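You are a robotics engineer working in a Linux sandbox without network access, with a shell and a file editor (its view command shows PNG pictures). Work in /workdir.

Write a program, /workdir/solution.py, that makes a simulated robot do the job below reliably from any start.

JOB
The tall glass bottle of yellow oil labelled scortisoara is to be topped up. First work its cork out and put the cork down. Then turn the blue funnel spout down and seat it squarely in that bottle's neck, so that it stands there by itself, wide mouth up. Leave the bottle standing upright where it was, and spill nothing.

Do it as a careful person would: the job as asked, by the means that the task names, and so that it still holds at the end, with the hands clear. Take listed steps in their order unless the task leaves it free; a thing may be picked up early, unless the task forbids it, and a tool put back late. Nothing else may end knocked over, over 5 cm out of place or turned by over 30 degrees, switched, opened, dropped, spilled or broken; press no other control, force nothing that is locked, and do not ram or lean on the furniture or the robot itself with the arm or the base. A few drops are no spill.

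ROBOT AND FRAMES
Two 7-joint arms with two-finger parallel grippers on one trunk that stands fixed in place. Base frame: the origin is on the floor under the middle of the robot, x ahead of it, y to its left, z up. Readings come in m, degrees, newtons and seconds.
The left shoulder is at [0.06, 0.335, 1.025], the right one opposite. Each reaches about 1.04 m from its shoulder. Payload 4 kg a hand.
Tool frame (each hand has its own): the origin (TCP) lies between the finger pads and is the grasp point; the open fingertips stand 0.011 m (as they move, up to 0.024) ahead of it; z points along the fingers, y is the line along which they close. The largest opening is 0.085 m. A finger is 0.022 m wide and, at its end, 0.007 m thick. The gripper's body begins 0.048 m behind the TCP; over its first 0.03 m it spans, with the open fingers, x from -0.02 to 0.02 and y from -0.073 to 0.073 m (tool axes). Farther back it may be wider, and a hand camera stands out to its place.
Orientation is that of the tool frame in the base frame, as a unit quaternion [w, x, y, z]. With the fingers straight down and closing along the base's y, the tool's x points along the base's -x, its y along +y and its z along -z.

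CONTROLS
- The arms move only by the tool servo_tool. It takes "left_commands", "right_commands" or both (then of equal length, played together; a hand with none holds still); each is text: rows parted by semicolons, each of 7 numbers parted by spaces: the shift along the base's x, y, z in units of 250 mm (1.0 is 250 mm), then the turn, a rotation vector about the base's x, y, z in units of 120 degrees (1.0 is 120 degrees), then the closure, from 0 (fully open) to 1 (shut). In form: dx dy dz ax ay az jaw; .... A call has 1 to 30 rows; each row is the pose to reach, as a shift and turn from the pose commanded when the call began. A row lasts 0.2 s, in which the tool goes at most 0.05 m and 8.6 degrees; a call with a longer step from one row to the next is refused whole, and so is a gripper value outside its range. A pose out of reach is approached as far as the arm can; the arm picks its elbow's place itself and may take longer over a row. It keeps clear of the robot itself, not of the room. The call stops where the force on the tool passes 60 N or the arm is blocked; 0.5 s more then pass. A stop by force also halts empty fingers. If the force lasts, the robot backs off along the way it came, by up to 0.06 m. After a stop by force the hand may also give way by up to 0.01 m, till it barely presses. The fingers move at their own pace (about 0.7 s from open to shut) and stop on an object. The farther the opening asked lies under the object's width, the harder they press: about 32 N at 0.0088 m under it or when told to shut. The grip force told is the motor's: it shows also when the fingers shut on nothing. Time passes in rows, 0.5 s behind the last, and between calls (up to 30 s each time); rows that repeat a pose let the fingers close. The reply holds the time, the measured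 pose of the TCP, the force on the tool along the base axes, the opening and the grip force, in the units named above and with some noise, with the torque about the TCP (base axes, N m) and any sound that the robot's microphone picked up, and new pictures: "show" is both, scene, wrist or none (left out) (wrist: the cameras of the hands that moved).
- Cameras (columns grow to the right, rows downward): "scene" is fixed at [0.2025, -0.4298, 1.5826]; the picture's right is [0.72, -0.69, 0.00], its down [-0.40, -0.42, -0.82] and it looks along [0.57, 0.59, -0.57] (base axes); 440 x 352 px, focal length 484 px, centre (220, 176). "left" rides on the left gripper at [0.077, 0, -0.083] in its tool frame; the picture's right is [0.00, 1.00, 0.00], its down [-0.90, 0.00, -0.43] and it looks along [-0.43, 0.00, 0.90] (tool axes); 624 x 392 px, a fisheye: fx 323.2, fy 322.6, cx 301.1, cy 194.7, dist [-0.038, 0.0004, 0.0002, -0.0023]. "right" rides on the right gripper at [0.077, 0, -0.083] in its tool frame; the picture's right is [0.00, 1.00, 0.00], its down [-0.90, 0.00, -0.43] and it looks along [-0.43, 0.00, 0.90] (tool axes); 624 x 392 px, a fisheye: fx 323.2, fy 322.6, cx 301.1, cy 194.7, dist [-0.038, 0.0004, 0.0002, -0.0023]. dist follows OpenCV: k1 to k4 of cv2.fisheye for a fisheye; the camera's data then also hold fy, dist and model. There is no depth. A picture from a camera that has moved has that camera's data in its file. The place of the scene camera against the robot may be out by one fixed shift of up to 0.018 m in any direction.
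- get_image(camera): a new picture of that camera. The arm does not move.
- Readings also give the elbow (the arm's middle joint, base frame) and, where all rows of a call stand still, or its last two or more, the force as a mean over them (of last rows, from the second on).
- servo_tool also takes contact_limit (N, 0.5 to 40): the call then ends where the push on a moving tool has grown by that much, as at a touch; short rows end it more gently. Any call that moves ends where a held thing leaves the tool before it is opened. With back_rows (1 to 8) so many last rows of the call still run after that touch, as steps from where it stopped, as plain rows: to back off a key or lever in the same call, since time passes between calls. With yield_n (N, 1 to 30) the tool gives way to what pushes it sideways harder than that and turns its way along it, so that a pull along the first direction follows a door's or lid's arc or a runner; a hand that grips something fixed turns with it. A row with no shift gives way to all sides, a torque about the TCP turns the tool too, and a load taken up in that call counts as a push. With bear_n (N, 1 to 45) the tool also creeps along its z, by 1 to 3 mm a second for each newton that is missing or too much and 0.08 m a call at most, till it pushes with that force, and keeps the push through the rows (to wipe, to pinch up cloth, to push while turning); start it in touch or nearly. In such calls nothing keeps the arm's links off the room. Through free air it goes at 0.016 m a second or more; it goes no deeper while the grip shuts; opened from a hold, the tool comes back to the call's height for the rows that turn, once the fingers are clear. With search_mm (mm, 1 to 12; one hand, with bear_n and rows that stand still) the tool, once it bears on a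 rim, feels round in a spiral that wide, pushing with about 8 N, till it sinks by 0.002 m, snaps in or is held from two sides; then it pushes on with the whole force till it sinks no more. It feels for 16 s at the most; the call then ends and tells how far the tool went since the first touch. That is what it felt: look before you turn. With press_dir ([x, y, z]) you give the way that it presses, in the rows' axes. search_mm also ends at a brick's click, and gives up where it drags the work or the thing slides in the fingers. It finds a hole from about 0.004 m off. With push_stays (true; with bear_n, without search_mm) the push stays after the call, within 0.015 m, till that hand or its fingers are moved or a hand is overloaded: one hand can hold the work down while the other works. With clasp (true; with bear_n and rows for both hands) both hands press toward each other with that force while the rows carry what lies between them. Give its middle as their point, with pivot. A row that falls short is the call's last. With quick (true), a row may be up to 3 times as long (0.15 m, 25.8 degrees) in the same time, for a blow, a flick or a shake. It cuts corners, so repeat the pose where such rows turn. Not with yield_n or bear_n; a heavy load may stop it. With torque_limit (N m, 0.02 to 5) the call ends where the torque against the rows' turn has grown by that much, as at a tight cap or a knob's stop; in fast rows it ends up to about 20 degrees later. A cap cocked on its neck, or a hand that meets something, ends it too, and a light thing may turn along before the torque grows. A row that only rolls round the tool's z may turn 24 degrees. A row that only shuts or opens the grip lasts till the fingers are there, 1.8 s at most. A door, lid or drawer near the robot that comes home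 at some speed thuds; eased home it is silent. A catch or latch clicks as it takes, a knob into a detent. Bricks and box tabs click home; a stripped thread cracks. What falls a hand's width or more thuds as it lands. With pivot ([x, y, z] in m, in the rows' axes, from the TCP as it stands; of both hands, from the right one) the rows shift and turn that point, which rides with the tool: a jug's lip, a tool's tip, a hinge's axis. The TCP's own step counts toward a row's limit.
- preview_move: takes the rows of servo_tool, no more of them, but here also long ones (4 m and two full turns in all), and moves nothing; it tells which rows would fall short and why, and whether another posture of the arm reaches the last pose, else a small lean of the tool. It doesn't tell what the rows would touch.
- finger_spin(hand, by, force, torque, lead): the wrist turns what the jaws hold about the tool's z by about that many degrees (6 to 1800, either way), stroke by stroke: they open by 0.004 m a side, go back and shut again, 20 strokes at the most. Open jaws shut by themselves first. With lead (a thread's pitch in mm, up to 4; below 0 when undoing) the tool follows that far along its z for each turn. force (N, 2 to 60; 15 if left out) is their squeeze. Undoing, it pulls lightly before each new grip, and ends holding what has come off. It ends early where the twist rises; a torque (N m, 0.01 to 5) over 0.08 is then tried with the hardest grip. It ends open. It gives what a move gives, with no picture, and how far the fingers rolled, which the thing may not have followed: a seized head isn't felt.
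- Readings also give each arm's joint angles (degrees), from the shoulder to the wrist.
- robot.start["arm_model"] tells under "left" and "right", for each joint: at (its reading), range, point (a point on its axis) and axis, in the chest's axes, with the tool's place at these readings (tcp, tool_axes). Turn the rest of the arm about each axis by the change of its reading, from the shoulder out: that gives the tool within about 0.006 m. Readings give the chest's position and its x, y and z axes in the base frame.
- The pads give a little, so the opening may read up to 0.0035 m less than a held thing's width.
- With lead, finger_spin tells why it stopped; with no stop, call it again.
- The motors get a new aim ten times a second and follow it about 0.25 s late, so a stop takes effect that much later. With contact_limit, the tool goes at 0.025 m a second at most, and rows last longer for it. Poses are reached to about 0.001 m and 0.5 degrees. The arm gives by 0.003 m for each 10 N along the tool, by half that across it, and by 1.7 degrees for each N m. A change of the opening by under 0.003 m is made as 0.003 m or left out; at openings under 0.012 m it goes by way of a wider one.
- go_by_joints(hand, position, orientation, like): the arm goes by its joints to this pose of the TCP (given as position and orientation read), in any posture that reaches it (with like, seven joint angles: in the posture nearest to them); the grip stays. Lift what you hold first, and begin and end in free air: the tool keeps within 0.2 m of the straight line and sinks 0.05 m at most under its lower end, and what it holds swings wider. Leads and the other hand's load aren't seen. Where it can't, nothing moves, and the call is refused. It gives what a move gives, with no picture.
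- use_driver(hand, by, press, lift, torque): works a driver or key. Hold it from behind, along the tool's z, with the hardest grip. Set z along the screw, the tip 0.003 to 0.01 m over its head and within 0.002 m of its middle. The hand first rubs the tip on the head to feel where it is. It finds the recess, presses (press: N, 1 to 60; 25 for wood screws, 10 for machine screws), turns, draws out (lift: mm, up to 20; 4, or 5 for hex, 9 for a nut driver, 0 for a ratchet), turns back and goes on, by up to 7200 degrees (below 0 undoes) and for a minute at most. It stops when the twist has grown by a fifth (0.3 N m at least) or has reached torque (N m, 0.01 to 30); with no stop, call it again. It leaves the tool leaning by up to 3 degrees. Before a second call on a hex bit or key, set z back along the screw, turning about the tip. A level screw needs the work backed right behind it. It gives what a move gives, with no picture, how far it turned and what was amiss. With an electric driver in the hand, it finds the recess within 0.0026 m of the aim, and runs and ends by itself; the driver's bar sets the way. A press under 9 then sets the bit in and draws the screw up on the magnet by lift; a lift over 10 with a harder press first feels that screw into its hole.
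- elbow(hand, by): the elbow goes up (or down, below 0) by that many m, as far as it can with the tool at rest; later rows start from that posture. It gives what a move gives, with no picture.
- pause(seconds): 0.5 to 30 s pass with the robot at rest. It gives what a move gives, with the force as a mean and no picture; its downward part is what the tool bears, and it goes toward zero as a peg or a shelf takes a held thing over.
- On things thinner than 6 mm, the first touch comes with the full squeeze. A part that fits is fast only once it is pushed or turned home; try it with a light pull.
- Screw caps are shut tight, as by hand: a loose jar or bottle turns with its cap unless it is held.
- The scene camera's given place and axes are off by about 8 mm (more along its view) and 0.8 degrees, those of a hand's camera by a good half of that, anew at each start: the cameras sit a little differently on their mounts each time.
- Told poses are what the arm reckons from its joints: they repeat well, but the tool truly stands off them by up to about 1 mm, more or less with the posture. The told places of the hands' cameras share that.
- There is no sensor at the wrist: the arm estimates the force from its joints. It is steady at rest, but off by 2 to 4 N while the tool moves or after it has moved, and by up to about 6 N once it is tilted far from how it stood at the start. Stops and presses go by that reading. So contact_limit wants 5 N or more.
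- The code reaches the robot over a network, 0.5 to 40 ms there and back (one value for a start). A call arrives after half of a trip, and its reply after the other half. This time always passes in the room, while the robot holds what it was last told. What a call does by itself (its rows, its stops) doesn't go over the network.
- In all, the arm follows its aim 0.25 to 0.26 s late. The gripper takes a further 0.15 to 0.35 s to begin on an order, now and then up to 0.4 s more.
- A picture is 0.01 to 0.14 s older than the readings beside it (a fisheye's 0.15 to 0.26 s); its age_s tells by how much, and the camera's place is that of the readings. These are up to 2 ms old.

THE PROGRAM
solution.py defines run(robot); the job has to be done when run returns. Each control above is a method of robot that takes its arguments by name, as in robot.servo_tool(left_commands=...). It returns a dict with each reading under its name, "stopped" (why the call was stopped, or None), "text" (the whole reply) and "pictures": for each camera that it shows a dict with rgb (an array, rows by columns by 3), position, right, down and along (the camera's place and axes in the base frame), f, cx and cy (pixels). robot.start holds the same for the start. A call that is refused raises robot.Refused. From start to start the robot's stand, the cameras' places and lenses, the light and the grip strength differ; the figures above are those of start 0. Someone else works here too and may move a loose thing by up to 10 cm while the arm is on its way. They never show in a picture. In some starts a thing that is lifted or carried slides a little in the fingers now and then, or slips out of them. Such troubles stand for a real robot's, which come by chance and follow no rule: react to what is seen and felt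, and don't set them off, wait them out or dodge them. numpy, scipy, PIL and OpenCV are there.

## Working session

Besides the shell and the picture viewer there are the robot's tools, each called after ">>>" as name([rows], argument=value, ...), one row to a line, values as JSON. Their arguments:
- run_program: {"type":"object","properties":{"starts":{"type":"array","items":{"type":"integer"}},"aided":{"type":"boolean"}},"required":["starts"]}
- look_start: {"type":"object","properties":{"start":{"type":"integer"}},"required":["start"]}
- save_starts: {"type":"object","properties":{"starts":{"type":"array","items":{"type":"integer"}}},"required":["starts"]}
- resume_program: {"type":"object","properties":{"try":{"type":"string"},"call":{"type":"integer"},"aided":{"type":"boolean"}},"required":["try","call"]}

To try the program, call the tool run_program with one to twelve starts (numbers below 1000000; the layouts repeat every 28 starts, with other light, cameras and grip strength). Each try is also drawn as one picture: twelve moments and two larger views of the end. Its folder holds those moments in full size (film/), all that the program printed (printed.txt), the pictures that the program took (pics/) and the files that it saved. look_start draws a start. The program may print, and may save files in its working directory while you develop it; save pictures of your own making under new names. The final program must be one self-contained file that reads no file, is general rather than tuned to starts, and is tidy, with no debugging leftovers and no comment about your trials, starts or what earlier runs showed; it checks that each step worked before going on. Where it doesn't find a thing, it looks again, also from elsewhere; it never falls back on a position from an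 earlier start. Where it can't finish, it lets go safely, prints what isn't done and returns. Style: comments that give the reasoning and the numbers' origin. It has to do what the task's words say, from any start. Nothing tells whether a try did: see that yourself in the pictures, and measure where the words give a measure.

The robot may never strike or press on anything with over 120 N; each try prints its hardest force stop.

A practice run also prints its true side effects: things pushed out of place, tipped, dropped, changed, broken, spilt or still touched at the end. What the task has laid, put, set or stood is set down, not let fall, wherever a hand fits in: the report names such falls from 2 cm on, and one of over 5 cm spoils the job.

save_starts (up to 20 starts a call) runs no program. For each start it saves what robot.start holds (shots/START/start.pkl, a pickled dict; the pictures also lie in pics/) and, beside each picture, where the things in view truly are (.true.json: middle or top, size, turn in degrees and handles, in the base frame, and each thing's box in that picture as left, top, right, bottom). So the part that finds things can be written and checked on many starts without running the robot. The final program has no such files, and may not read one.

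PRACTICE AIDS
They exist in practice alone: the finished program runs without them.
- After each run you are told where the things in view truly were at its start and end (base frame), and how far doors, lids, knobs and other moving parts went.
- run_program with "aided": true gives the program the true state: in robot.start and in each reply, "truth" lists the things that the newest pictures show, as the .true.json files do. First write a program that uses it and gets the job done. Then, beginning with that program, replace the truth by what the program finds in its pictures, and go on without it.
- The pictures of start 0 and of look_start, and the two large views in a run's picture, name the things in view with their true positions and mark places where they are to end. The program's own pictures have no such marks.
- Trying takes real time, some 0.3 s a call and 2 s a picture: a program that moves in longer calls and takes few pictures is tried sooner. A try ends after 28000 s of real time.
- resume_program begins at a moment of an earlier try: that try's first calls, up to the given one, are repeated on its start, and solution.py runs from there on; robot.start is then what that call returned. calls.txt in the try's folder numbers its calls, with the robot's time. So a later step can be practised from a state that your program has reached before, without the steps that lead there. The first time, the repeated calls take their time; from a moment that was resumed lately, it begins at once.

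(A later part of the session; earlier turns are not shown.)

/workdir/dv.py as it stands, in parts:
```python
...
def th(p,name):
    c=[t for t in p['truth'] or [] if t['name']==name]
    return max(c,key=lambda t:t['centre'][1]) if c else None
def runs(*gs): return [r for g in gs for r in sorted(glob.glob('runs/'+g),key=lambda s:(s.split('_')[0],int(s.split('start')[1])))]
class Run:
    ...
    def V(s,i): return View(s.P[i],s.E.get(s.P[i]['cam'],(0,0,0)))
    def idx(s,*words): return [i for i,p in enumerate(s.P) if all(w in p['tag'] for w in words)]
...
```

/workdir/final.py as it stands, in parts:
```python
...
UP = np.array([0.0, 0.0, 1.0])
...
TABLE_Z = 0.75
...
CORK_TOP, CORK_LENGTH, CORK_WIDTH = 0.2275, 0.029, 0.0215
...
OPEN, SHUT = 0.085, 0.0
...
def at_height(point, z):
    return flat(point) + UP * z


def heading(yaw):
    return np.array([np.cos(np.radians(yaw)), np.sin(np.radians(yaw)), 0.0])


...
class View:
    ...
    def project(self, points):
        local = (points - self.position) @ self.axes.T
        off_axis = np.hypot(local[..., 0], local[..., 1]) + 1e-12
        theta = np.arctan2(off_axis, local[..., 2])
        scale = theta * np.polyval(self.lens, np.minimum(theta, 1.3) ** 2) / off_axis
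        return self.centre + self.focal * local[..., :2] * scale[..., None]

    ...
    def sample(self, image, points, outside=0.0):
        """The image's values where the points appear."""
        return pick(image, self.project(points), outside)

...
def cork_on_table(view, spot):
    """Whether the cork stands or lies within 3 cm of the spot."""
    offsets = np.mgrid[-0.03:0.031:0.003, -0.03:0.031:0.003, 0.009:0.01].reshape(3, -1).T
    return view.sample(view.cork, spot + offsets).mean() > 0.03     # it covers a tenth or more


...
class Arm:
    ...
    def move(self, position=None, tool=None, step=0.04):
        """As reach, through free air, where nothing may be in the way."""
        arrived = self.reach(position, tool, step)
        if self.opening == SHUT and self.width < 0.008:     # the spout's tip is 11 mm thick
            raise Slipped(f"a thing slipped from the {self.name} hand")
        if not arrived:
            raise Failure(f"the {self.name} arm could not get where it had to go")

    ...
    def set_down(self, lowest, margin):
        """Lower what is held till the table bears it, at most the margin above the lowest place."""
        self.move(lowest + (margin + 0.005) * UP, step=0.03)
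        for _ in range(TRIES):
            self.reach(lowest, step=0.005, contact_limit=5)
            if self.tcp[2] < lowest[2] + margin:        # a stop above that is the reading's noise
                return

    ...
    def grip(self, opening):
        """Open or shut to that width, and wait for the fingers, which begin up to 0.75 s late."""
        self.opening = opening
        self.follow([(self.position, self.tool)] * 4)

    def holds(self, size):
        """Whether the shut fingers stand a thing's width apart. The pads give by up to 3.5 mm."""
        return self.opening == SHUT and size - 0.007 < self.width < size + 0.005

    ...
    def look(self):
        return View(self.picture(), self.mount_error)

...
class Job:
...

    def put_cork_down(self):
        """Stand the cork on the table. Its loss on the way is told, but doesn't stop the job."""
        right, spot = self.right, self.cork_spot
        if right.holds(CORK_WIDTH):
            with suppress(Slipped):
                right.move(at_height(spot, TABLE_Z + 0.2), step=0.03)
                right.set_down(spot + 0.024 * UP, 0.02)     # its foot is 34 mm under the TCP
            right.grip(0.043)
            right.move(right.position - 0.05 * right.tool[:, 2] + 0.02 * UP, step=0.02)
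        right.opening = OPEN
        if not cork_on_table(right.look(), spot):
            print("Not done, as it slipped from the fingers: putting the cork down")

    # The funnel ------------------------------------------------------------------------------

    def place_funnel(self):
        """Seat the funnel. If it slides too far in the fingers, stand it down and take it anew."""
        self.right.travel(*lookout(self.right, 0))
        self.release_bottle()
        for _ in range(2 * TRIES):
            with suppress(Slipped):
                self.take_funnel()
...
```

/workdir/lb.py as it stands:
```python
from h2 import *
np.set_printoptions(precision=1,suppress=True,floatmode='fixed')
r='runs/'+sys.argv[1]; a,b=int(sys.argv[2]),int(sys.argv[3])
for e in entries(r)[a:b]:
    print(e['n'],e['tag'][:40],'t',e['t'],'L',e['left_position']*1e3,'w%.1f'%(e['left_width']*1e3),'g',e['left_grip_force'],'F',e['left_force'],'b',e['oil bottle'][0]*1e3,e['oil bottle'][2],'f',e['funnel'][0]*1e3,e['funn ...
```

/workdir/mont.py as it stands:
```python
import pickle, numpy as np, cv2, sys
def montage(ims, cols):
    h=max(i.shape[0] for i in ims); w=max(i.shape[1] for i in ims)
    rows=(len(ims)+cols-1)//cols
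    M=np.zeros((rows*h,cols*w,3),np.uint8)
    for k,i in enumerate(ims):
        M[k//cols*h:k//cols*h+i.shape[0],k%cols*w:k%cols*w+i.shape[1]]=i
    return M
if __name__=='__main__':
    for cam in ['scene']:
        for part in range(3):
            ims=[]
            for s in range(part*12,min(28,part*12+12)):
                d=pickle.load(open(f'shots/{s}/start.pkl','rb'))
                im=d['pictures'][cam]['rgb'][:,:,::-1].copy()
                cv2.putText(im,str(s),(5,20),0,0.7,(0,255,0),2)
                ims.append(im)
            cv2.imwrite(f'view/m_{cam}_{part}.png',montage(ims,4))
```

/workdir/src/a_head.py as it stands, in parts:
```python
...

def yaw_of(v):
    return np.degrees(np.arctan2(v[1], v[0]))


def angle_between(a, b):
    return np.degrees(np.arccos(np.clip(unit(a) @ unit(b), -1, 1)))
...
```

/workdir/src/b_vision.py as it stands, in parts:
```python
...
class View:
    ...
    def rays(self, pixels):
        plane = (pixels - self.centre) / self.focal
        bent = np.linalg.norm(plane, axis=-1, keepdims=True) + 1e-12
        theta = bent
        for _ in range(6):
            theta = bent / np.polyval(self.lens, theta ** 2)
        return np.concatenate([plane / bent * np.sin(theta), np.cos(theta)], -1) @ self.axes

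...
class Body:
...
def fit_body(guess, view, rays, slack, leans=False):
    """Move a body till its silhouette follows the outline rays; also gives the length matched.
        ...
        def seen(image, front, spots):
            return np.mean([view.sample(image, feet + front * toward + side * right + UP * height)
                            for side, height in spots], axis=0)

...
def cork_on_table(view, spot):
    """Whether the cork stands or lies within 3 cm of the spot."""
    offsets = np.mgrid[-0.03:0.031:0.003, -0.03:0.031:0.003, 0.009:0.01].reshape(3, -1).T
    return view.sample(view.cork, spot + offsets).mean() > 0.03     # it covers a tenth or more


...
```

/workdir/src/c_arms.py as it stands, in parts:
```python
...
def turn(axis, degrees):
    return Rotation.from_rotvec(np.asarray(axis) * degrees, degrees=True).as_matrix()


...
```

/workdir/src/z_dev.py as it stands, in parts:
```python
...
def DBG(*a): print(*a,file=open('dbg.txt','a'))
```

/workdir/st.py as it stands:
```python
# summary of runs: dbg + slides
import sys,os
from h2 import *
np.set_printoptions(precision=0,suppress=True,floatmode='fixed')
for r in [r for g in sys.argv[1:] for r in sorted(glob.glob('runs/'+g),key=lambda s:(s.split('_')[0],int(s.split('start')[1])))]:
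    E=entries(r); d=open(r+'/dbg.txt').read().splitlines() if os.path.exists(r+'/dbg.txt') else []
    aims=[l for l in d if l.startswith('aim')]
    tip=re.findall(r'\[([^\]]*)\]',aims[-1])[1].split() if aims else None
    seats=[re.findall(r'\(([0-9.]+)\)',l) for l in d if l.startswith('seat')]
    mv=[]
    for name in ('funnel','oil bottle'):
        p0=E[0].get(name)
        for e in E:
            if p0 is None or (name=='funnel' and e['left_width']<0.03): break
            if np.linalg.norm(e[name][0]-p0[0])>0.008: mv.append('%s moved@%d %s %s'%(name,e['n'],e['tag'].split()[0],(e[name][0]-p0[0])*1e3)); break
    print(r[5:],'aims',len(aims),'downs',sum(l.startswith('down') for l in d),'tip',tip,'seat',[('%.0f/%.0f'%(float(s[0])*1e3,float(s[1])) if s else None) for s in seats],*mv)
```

```bash
cd /workdir && python3 st.py '028_*'; python3 h2.py '028_*'; head runs/028_start*/printed.txt; python3 lb.py 028_start5 60 160 | grep -v -e pause -e get_image | sed -e 's/ g .* b / b /' | cut -c1-150
```

```text
028_start5 aims 1 downs 1 tip ['40.7', '0.5', '3.4'] seat ['38/1', '40/1', '39/1', '40/1']
028_start34 aims 2 downs 1 tip ['32.8', '2.1', '3.2'] seat ['46/2']
028_start5 32 pull_cork c[-14.  -0.  14.]/0 w21.6 f36; 62 take_funnel<pl f[-24.   9.   9.]/0 w18.4 f35; 67 turn_funnel_ov f[-79. 108.  13.]/0 w0.0 f26; 68 turn_funnel_ov f[108.  79.  13.]/0 w0.0 f26; 86 take_funnel<pl f[-24.  10.   5.]/0 w18.4 f36
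028_start34 32 pull_cork c[-14.   1.  12.]/0 w21.6 f30; 62 take_funnel<pl f[-24.   9.   9.]/0 w18.0 f31; 66 take_funnel<pl f[-95.   8.   7.]/0 w0.0 f19; 67 take_funnel<pl f[-107.    8.    6.]/0 w0.0 f19; 83 take_funnel<pl f[-26.   9.   9.]/0 w18.0 f31; 84 take_funnel<pl f[-29.   9.   8.]/1 w18.0 f31; 94 aim_funnel<ins f[-30.  10.   6.]/179 w17.3 f31
==> runs/028_start34/printed.txt <==

==> runs/028_start5/printed.txt <==
61 reach_funnel<take_funnel servo_tool left t 84.9 L [876.4 201.7 836.7] w85.2 b [889.0  11.0 855.0] 0 f [880.0 190.0 812.0] 0
62 take_funnel<place_funnel servo_tool left t 87.0 L [876.3 202.2 836.5] w18.4 b [889.0  11.0 855.0] 0 f [880.0 190.0 813.0] 0
63 take_funnel<place_funnel servo_tool left t 88.7 L [876.1 202.1 920.3] w18.4 b [889.0  11.0 855.0] 0 f [880.0 190.0 896.0] 0
64 turn_funnel_over<place_funnel servo_tool t 89.4 L [879.5 200.8 920.4] w18.4 b [889.0  11.0 855.0] 0 f [885.0 189.0 896.0] 0
65 turn_funnel_over<place_funnel servo_tool t 92.7 L [879.3 200.6 920.0] w18.4 b [889.0  11.0 855.0] 0 f [897.0 219.0 911.0] 90
66 turn_funnel_over<place_funnel servo_tool t 94.8 L [879.3 200.7 919.9] w70.0 b [889.0  11.0 855.0] 0 f [921.0 269.0 812.0] 0
67 turn_funnel_over<place_funnel servo_tool t 97.1 L [879.3 200.7 919.9] w0.0 b [889.0  11.0 855.0] 0 f [921.0 269.0 812.0] 0
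68 turn_funnel_over<place_funnel servo_tool t 100.2 L [879.5 200.5 920.1] w0.0 b [889.0  11.0 855.0] 0 f [921.0 269.0 812.0] 0
69 place_funnel servo_tool right t 100.9 L [879.5 200.7 920.0] w0.0 b [889.0  11.0 855.0] 0 f [921.0 269.0 812.0] 0
70 take_funnel<place_funnel servo_tool left t 102.4 L [ 879.4  200.9 1080.6] w85.2 b [889.0  11.0 855.0] 0 f [921.0 269.0 812.0] 0
71 take_funnel<place_funnel servo_tool left t 105.5 L [ 879.4  201.0 1080.1] w85.2 b [889.0  11.0 855.0] 0 f [921.0 269.0 812.0] 0
72 take_funnel<place_funnel servo_tool left t 108.7 L [ 879.6  200.7 1080.0] w85.2 b [889.0  11.0 855.0] 0 f [921.0 269.0 812.0] 0
73 take_funnel<place_funnel servo_tool left t 110.9 L [ 599.3  219.9 1079.7] w85.2 b [889.0  11.0 855.0] 0 f [921.0 269.0 812.0] 0
78 reach_funnel<take_funnel servo_tool left t 115.0 L [ 845.4  321.5 1080.2] w85.2 b [889.0  11.0 855.0] 0 f [921.0 269.0 812.0] 0
79 reach_funnel<take_funnel servo_tool left t 116.5 L [845.1 321.6 960.3] w85.2 b [889.0  11.0 855.0] 0 f [921.0 269.0 812.0] 0
82 reach_funnel<take_funnel servo_tool left t 119.5 L [864.0 311.2 860.1] w85.2 b [889.0  11.0 855.0] 0 f [921.0 269.0 812.0] 0
85 reach_funnel<take_funnel servo_tool left t 122.2 L [921.6 280.0 837.0] w85.2 b [889.0  11.0 855.0] 0 f [921.0 269.0 812.0] 0
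86 take_funnel<place_funnel servo_tool left t 124.5 L [921.2 280.2 837.0] w18.4 b [889.0  11.0 855.0] 0 f [921.0 269.0 813.0] 0
87 take_funnel<place_funnel servo_tool left t 126.2 L [921.3 280.4 920.2] w18.4 b [889.0  11.0 855.0] 0 f [921.0 269.0 896.0] 0
88 turn_funnel_over<place_funnel servo_tool t 127.7 L [878.8 200.6 919.8] w18.4 b [889.0  11.0 855.0] 0 f [879.0 189.0 895.0] 0
89 turn_funnel_over<place_funnel servo_tool t 130.8 L [879.2 200.6 920.1] w18.4 b [889.0  11.0 855.0] 0 f [893.0 221.0 909.0] 90
90 turn_funnel_over<place_funnel servo_tool t 133.9 L [879.3 200.2 920.0] w18.4 b [889.0  11.0 855.0] 0 f [888.0 207.0 943.0] 180
91 watch_bottle<find_neck servo_tool right t 135.9 L [879.5 200.4 920.2] w18.4 b [889.0  11.0 855.0] 0 f [888.0 208.0 944.0] 180
92 watch_bottle<find_neck servo_tool right t 136.8 L [879.4 200.4 920.0] w18.4 b [889.0  11.0 855.0] 0 f [888.0 208.0 943.0] 180
95 aim_funnel<insert_spout servo_tool left t 139.3 L [ 879.5  200.3 1080.5] w18.4 b [889.0  11.0 855.0] 0 f [ 888.0  208.0 1104.0] 180
96 aim_funnel<insert_spout servo_tool left t 140.9 L [ 885.1   12.6 1079.8] w18.4 b [889.0  11.0 855.0] 0 f [ 893.0   20.0 1103.0] 180
97 aim_funnel<insert_spout servo_tool left t 141.8 L [ 884.5   13.6 1017.5] w18.4 b [889.0  11.0 855.0] 0 f [ 893.0   21.0 1041.0] 180
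102 aim_funnel<insert_spout servo_tool left t 145.1 L [ 883.6   11.7 1017.4] w18.4 b [889.0  11.0 855.0] 0 f [ 892.0   19.0 1041.0] 180
103 insert_spout<place_funnel servo_tool lef t 147.6 L [883.8  12.2 979.1] w18.4 b [889.0  11.0 855.0] 0 f [ 892.0   20.0 1002.0] 180
104 seat_funnel<place_funnel servo_tool left t 148.9 L [883.8  12.2 978.9] w21.6 b [889.0  11.0 855.0] 0 f [892.0  20.0 997.0] 179
105 seat_funnel<place_funnel servo_tool left t 150.6 L [883.8  12.1 978.9] w28.4 b [889.0  11.0 855.0] 0 f [891.0  20.0 993.0] 177
106 seat_funnel<place_funnel servo_tool left t 152.3 L [883.9  12.2 978.8] w36.8 b [889.0  11.0 855.0] 0 f [891.0  20.0 987.0] 176
107 seat_funnel<place_funnel servo_tool left t 153.9 L [883.9  12.2 978.8] w44.8 b [889.0  11.0 855.0] 0 f [892.0  20.0 984.0] 177
108 seat_funnel<place_funnel servo_tool left t 155.4 L [883.9  12.2 978.8] w52.8 b [889.0  11.0 855.0] 0 f [892.0  20.0 984.0] 177
109 seat_funnel<place_funnel servo_tool left t 157.1 L [883.9  12.2 978.8] w85.2 b [889.0  11.0 855.0] 0 f [892.0  20.0 984.0] 177
110 seat_funnel<place_funnel servo_tool left t 158.8 L [790.6  49.7 979.5] w85.2 b [889.0  11.0 855.0] 0 f [892.0  20.0 984.0] 177
113 seat_funnel<place_funnel servo_tool left t 162.1 L [883.9  11.7 979.2] w85.2 b [889.0  11.0 855.0] 0 f [892.0  20.0 984.0] 177
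114 seat_funnel<place_funnel servo_tool left t 164.0 L [883.8  11.5 979.3] w52.4 b [889.0  11.0 855.0] 0 f [892.0  20.0 984.0] 177
115 seat_funnel<place_funnel servo_tool left t 165.7 L [883.8  11.5 979.3] w44.4 b [889.0  11.0 855.0] 0 f [892.0  20.0 984.0] 177
116 seat_funnel<place_funnel servo_tool left t 167.4 L [883.9  11.9 978.7] w36.8 b [889.0  11.0 855.0] 0 f [892.0  20.0 987.0] 178
117 seat_funnel<place_funnel servo_tool left t 169.1 L [883.8  12.0 978.7] w27.6 b [889.0  11.0 855.0] 0 f [893.0  19.0 993.0] 179
118 seat_funnel<place_funnel servo_tool left t 169.8 L [884.1  12.6 978.8] w26.8 b [889.0  11.0 855.0] 0 f [894.0  20.0 994.0] 179
119 seat_funnel<place_funnel servo_tool left t 171.5 L [884.0  12.3 978.7] w37.2 b [889.0  11.0 855.0] 0 f [894.0  19.0 986.0] 179
120 seat_funnel<place_funnel servo_tool left t 173.2 L [884.0  12.4 978.7] w44.0 b [889.0  11.0 855.0] 0 f [893.0  20.0 982.0] 179
121 seat_funnel<place_funnel servo_tool left t 174.9 L [884.0  12.4 978.7] w53.2 b [889.0  11.0 855.0] 0 f [893.0  20.0 982.0] 179
122 seat_funnel<place_funnel servo_tool left t 176.8 L [884.0  12.4 978.7] w85.2 b [889.0  11.0 855.0] 0 f [893.0  20.0 982.0] 179
123 seat_funnel<place_funnel servo_tool left t 178.5 L [789.7  46.4 979.7] w85.2 b [889.0  11.0 855.0] 0 f [893.0  20.0 982.0] 179
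126 seat_funnel<place_funnel servo_tool left t 181.6 L [884.1  12.8 978.6] w85.2 b [889.0  11.0 855.0] 0 f [893.0  20.0 982.0] 179
127 seat_funnel<place_funnel servo_tool left t 183.5 L [884.3  11.9 978.4] w53.2 b [889.0  11.0 855.0] 0 f [893.0  20.0 982.0] 179
128 seat_funnel<place_funnel servo_tool left t 185.2 L [884.3  11.9 978.4] w45.2 b [889.0  11.0 855.0] 0 f [893.0  20.0 982.0] 179
129 seat_funnel<place_funnel servo_tool left t 186.9 L [884.2  12.3 979.2] w36.4 b [889.0  11.0 855.0] 0 f [894.0  19.0 987.0] 179
130 seat_funnel<place_funnel servo_tool left t 188.8 L [884.2  12.3 979.0] w28.4 b [889.0  11.0 855.0] 0 f [894.0  18.0 992.0] 179
131 seat_funnel<place_funnel servo_tool left t 189.8 L [884.2  11.8 978.4] w28.4 b [889.0  11.0 855.0] 0 f [893.0  20.0 992.0] 180
132 seat_funnel<place_funnel servo_tool left t 191.3 L [884.1  11.6 978.9] w36.4 b [889.0  11.0 855.0] 0 f [893.0  20.0 987.0] 179
133 seat_funnel<place_funnel servo_tool left t 192.8 L [884.1  11.6 978.9] w44.4 b [889.0  11.0 855.0] 0 f [893.0  20.0 983.0] 179
134 seat_funnel<place_funnel servo_tool left t 194.5 L [884.1  11.5 978.9] w52.4 b [889.0  11.0 855.0] 0 f [893.0  20.0 983.0] 179
135 seat_funnel<place_funnel servo_tool left t 196.4 L [884.0  11.5 978.8] w85.2 b [889.0  11.0 855.0] 0 f [893.0  20.0 983.0] 179
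136 seat_funnel<place_funnel servo_tool left t 198.3 L [785.2  30.8 979.2] w85.2 b [889.0  11.0 855.0] 0 f [893.0  20.0 983.0] 179
139 seat_funnel<place_funnel servo_tool left t 201.5 L [883.5  12.9 978.7] w85.2 b [889.0  11.0 855.0] 0 f [893.0  20.0 983.0] 179
140 seat_funnel<place_funnel servo_tool left t 203.4 L [883.6  12.4 979.0] w52.4 b [889.0  11.0 855.0] 0 f [893.0  20.0 983.0] 179
141 seat_funnel<place_funnel servo_tool left t 205.1 L [883.7  12.4 979.0] w44.4 b [889.0  11.0 855.0] 0 f [893.0  20.0 983.0] 179
142 seat_funnel<place_funnel servo_tool left t 206.8 L [883.7  12.4 979.0] w36.8 b [889.0  11.0 855.0] 0 f [894.0  19.0 987.0] 179
143 seat_funnel<place_funnel servo_tool left t 208.5 L [883.6  12.4 978.8] w28.8 b [889.0  11.0 855.0] 0 f [894.0  19.0 992.0] 179
144 seat_funnel<place_funnel servo_tool left t 209.6 L [884.0  12.8 979.3] w28.8 b [889.0  11.0 855.0] 0 f [895.0  17.0 993.0] 178
145 seat_funnel<place_funnel servo_tool left t 211.3 L [884.0  12.8 979.0] w37.2 b [889.0  11.0 855.0] 0 f [895.0  17.0 986.0] 178
146 seat_funnel<place_funnel servo_tool left t 213.0 L [884.0  12.8 979.0] w44.4 b [889.0  11.0 855.0] 0 f [895.0  18.0 982.0] 178
147 seat_funnel<place_funnel servo_tool left t 214.5 L [884.0  12.8 979.0] w52.4 b [889.0  11.0 855.0] 0 f [895.0  18.0 982.0] 178
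148 seat_funnel<place_funnel servo_tool left t 216.2 L [884.0  12.8 979.0] w85.2 b [889.0  11.0 855.0] 0 f [895.0  18.0 982.0] 178
149 seat_funnel<place_funnel servo_tool left t 217.9 L [798.8  64.9 979.1] w85.2 b [889.0  11.0 855.0] 0 f [895.0  18.0 982.0] 178
152 let_go servo_tool right t 220.5 L [799.2  65.3 978.8] w85.2 b [889.0  11.0 855.0] 0 f [895.0  18.0 982.0] 178
153 let_go servo_tool right t 221.6 L [799.1  65.5 978.9] w85.2 b [889.0  11.0 855.0] 0 f [895.0  18.0 982.0] 178
154 let_go servo_tool left t 222.9 L [799.1  65.3 979.0] w85.2 b [889.0  11.0 855.0] 0 f [895.0  18.0 982.0] 178
155 let_go servo_tool left t 224.0 L [756.5  92.4 979.7] w85.2 b [889.0  11.0 855.0] 0 f [895.0  18.0 982.0] 178
```

View /workdir/runs/028_start5/film.png

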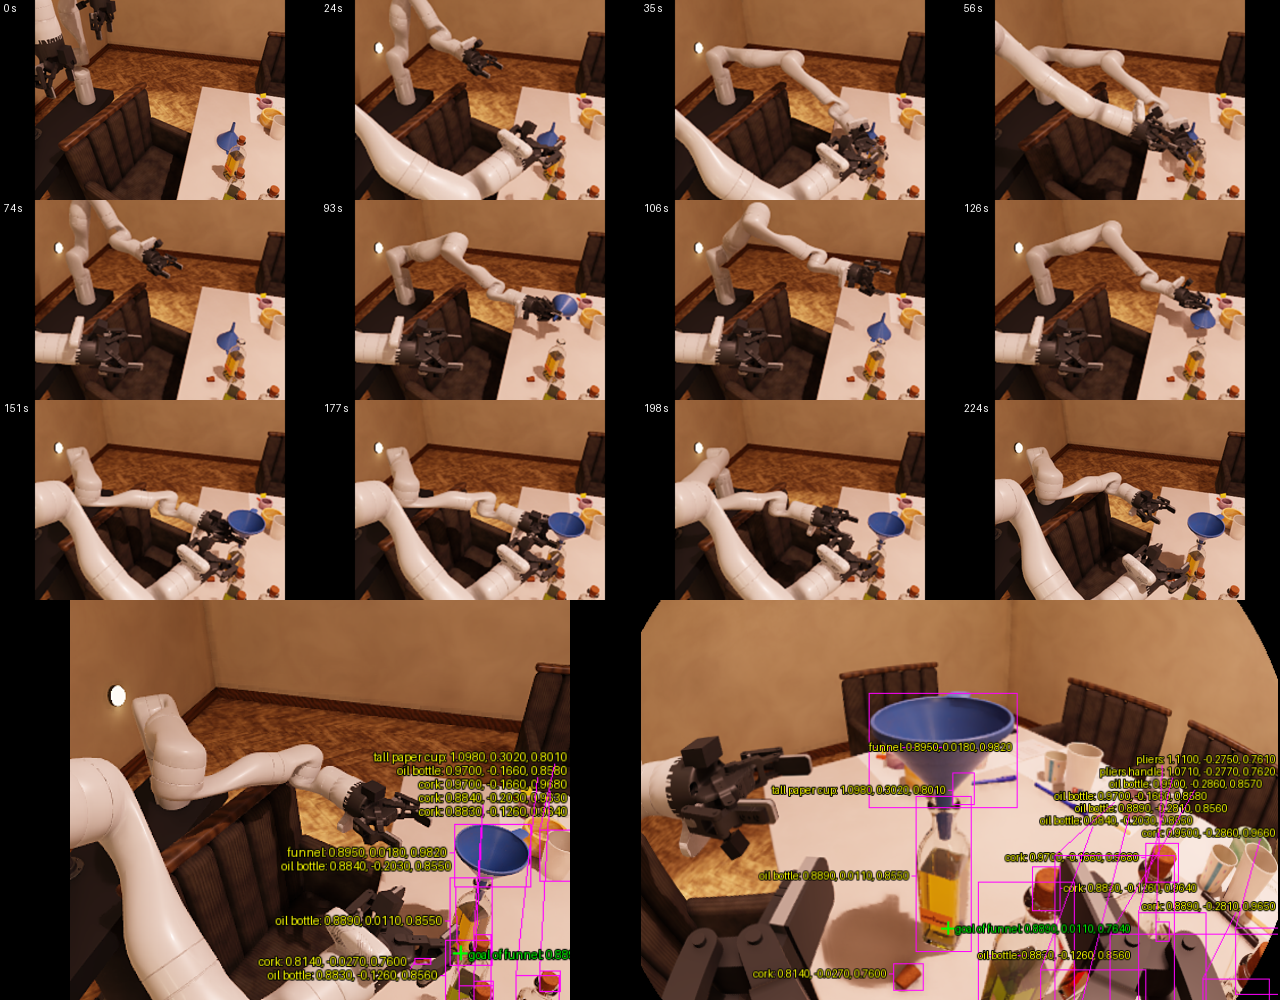

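```bash
cd /workdir && python3 - <<'EOF'
p='src/d_job.py'; s=open(p).read()
old=s[s.index('    def put_cork_down(self):'):s.index('    # The funnel ---')]
new='''    def put_cork_down(self):
        """Stand the cork on the table. Its loss on the way is told, but doesn't stop the job."""
        right, spot = self.right, self.cork_spot
        held = False
        if right.holds(CORK_WIDTH):
            with suppress(Slipped):
                right.move(at_height(spot, TABLE_Z + 0.2), step=0.03)
                right.set_down(spot + 0.024 * UP, 0.02)     # its foot is 34 mm under the TCP
                held = right.holds(CORK_WIDTH)
            right.grip(0.043)
            right.move(right.position - 0.05 * right.tool[:, 2] + 0.02 * UP, step=0.02)
        right.opening = OPEN
        if not (held and cork_on_table(right.look(), spot)):
            print("Not done, as it got away from the fingers: putting the cork down")

'''
s=s.replace(old,new)
open(p,'w').write(s)
EOF
cat > build.sh <<'EOF'
#!/bin/bash
cd /workdir
cat src/a_head.py src/b_vision.py src/c_arms.py src/d_job.py > dev.py
grep -v '^ *DBG(' dev.py > final.py
if [ "$1" = final ]; then cp final.py solution.py; else cat dev.py src/z_dev.py $1 > solution.py; fi
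python3 -m py_compile solution.py && wc -l solution.py
EOF
./build.sh final; awk 'length>100{print FILENAME":"FNR": "length": "$0}' src/[abcd]_*.py | grep -v DBG; python3 -m pyflakes solution.py 2>&1 | head; python3 - <<'EOF'
import re
s=open('/workdir/solution.py').read()
names=set(re.findall(r'def (\w+)',s))|set(re.findall(r'\b([A-Z][A-Z_]{2,})\b',s))|set(re.findall(r'self\.(\w+)',s))
print([n for n in names if len(re.findall(r'\b'+n+r'\b',s))<2])
EOF
python3 - <<'EOF'
import sys; sys.path.insert(0,'/workdir')
import os; os.chdir('/workdir')
from dv import *
for r in runs('02[78]_*'):
    R=Run(r)
    for i in R.idx('put_cork_down'):
        v=R.V(i); b=np.array(th(R.P[0],'oil bottle')['centre']); spot=at_height(b+0.12*heading(205),TABLE_Z)
        off=np.mgrid[-0.03:0.031:0.003, -0.03:0.031:0.003, 0.009:0.01].reshape(3, -1).T
        print(r,v.sample(v.cork,spot+off).mean(), v.sample(v.cork,spot+[0,0.065,0]+off).mean())
EOF
```

```text
1010 solution.py
src/b_vision.py:28: 102:         self.table = np.float32((value > 0.5) & (sat < np.where((hue > -15) & (hue < 70), 0.42, 0.1)))
src/b_vision.py:252: 101:         oil.append(seen(view.oil, face, [(s, h) for s in (-0.015, 0, 0.015) for h in (0.09, 0.115)]))
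src/b_vision.py:344: 103:         inner, outer = (np.mean([view.sample(view.blue, feet + front * toward + side * right + UP * up)
src/b_vision.py:345: 103:                                  for front, side, up in spots], axis=0) for spots in (inside, outside))
src/b_vision.py:368: 102:     funnel, matched = fit_body(funnel, view, rays[(along < 0.05) | (along > 0.12)], 0.006, leans=True)
src/b_vision.py:410: 103:     """How deep the spout stands in the neck, and how far the funnel leans; None if it is not there."""
src/c_arms.py:50: 102:         poses = [(self.position + shift * part, turn(twist.as_rotvec(), np.degrees(part)) @ self.tool)
src/d_job.py:138: 101:         """Twist the cork to and fro while drawing it up; True if it is then free and in the hand."""
src/d_job.py:257: 101:         """Hold the spout upright, 15 mm over the neck; gives its tip in the tool's axes, or None."""
python3.13: No module named pyflakes
['run', 'ZYX', 'yaw_of']
runs/027_start5 0.11745702 0.06586728
runs/027_start34 0.1221342 0.09051766
runs/028_start5 0.06624583 0.06605733
runs/028_start34 0.122291304 0.09112547
```

```bash
cd /workdir && python3 - <<'EOF'
import sys; sys.path.insert(0,'/workdir')
from dv import *
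ims=[]
for r in runs('027_start34','028_start5'):
    R=Run(r)
    for i in R.idx('put_cork_down'):
        v=R.V(i); b=np.array(th(R.P[0],'oil bottle')['centre']); spot=at_height(b+0.12*heading(205),TABLE_Z)
        off=np.mgrid[-0.03:0.031:0.003, -0.03:0.031:0.003, 0.009:0.01].reshape(3, -1).T
        im=R.P[i]['rgb'][:,:,::-1].copy()
        for p in v.project(spot+off): cv2.circle(im,tuple(np.int32(p)),0,(0,255,0))
        ims+= [im,cv2.cvtColor(np.uint8(v.cork*255),cv2.COLOR_GRAY2BGR)]
cv2.imwrite('view/v.png',montage(ims,2))
EOF
```

```text
(no output)
```

View /workdir/view/v.png

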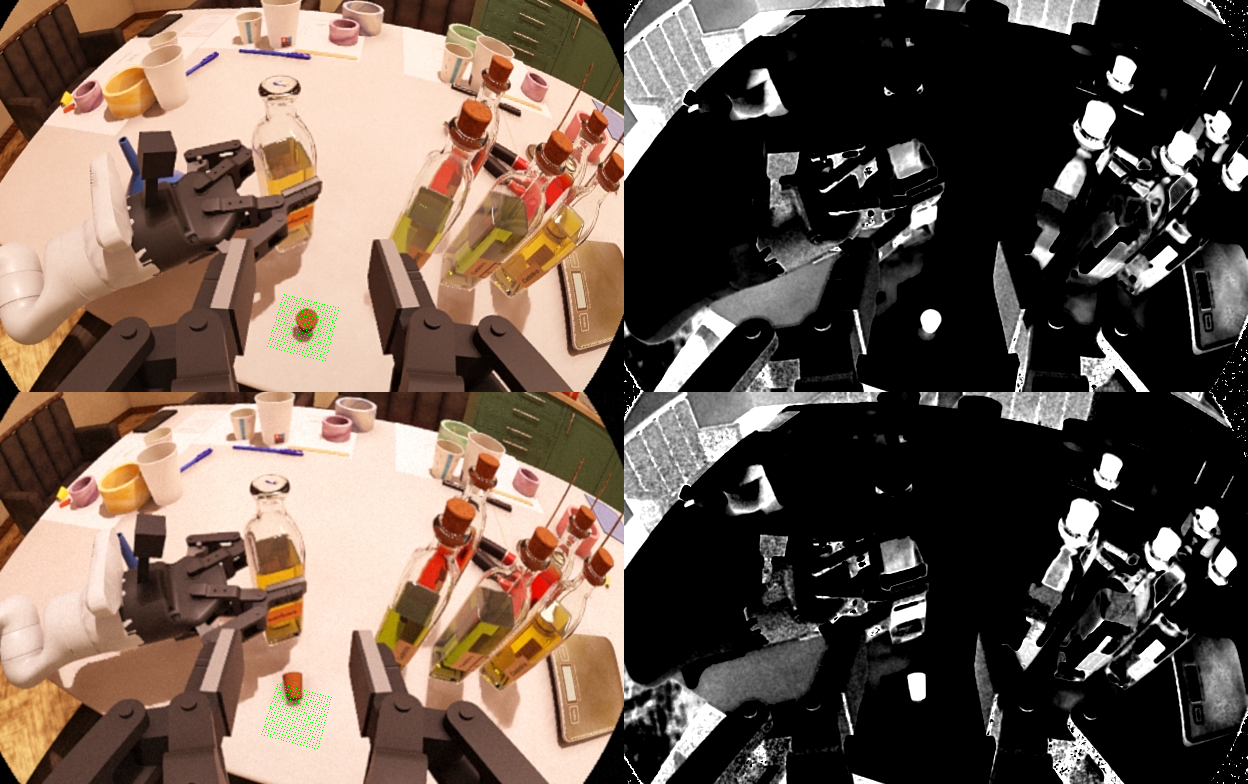

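```bash
cd /workdir && python3 - <<'EOF'
def sub(p,pairs):
    s=open(p).read()
    for a,b in pairs:
        assert s.count(a)==1,(p,a,s.count(a))
        s=s.replace(a,b)
    open(p,'w').write(s)
sub('src/a_head.py',[('''def yaw_of(v):
    return np.degrees(np.arctan2(v[1], v[0]))


''','')])
sub('src/b_vision.py',[
('''        self.table = np.float32((value > 0.5) & (sat < np.where((hue > -15) & (hue < 70), 0.42, 0.1)))
''','''        warm = (hue > -15) & (hue < 70)
        self.table = np.float32((value > 0.5) & (sat < np.where(warm, 0.42, 0.1)))
'''),
('''        oil.append(seen(view.oil, face, [(s, h) for s in (-0.015, 0, 0.015) for h in (0.09, 0.115)]))
''','''        oil.append(seen(view.oil, face, [(s, h) for s in (-0.015, 0, 0.015)
                                         for h in (0.09, 0.115)]))
'''),
('''        inner, outer = (np.mean([view.sample(view.blue, feet + front * toward + side * right + UP * up)
                                 for front, side, up in spots], axis=0) for spots in (inside, outside))
''','''        inner, outer = (
            np.mean([view.sample(view.blue, feet + front * toward + side * right + UP * up)
                     for front, side, up in spots], axis=0) for spots in (inside, outside))
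'''),
('''    funnel, matched = fit_body(funnel, view, rays[(along < 0.05) | (along > 0.12)], 0.006, leans=True)
''','''    ends = rays[(along < 0.05) | (along > 0.12)]
    funnel, matched = fit_body(funnel, view, ends, 0.006, leans=True)
'''),
('''"""How deep the spout stands in the neck, and how far the funnel leans; None if it is not there."""''',
 '''"""How deep the spout stands in the neck and how far the funnel leans; None if it is gone."""'''),
('''    return view.sample(view.cork, spot + offsets).mean() > 0.03     # it covers a tenth or more
''','''    return (view.sample(view.cork, spot + offsets) > 0.9).mean() > 0.04     # it covers a tenth
'''),
])
sub('src/c_arms.py',[
('''        poses = [(self.position + shift * part, turn(twist.as_rotvec(), np.degrees(part)) @ self.tool)
''','''        poses = [(self.position + shift * part,
                  turn(twist.as_rotvec(), np.degrees(part)) @ self.tool)
'''),
])
sub('src/d_job.py',[
('"""Twist the cork to and fro while drawing it up; True if it is then free and in the hand."""','"""Twist the cork to and fro while drawing it up; True if it is then free and held."""'),
('''"""Hold the spout upright, 15 mm over the neck; gives its tip in the tool's axes, or None."""''','"""Hold the spout upright, 15 mm over the neck; gives its tip in tool axes, or None."""'),
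])
EOF
./build.sh final; awk 'length>100' solution.py; grep -c DBG solution.py; grep -n "print" solution.py
```

```text
1011 solution.py
0
817:            print("Not done, as it got away from the fingers: putting the cork down")
1007:        print(f"Not done, as {trouble}:", ", ".join(name for name, _ in steps))
1011:        print("The hands are not clear:", trouble)
```

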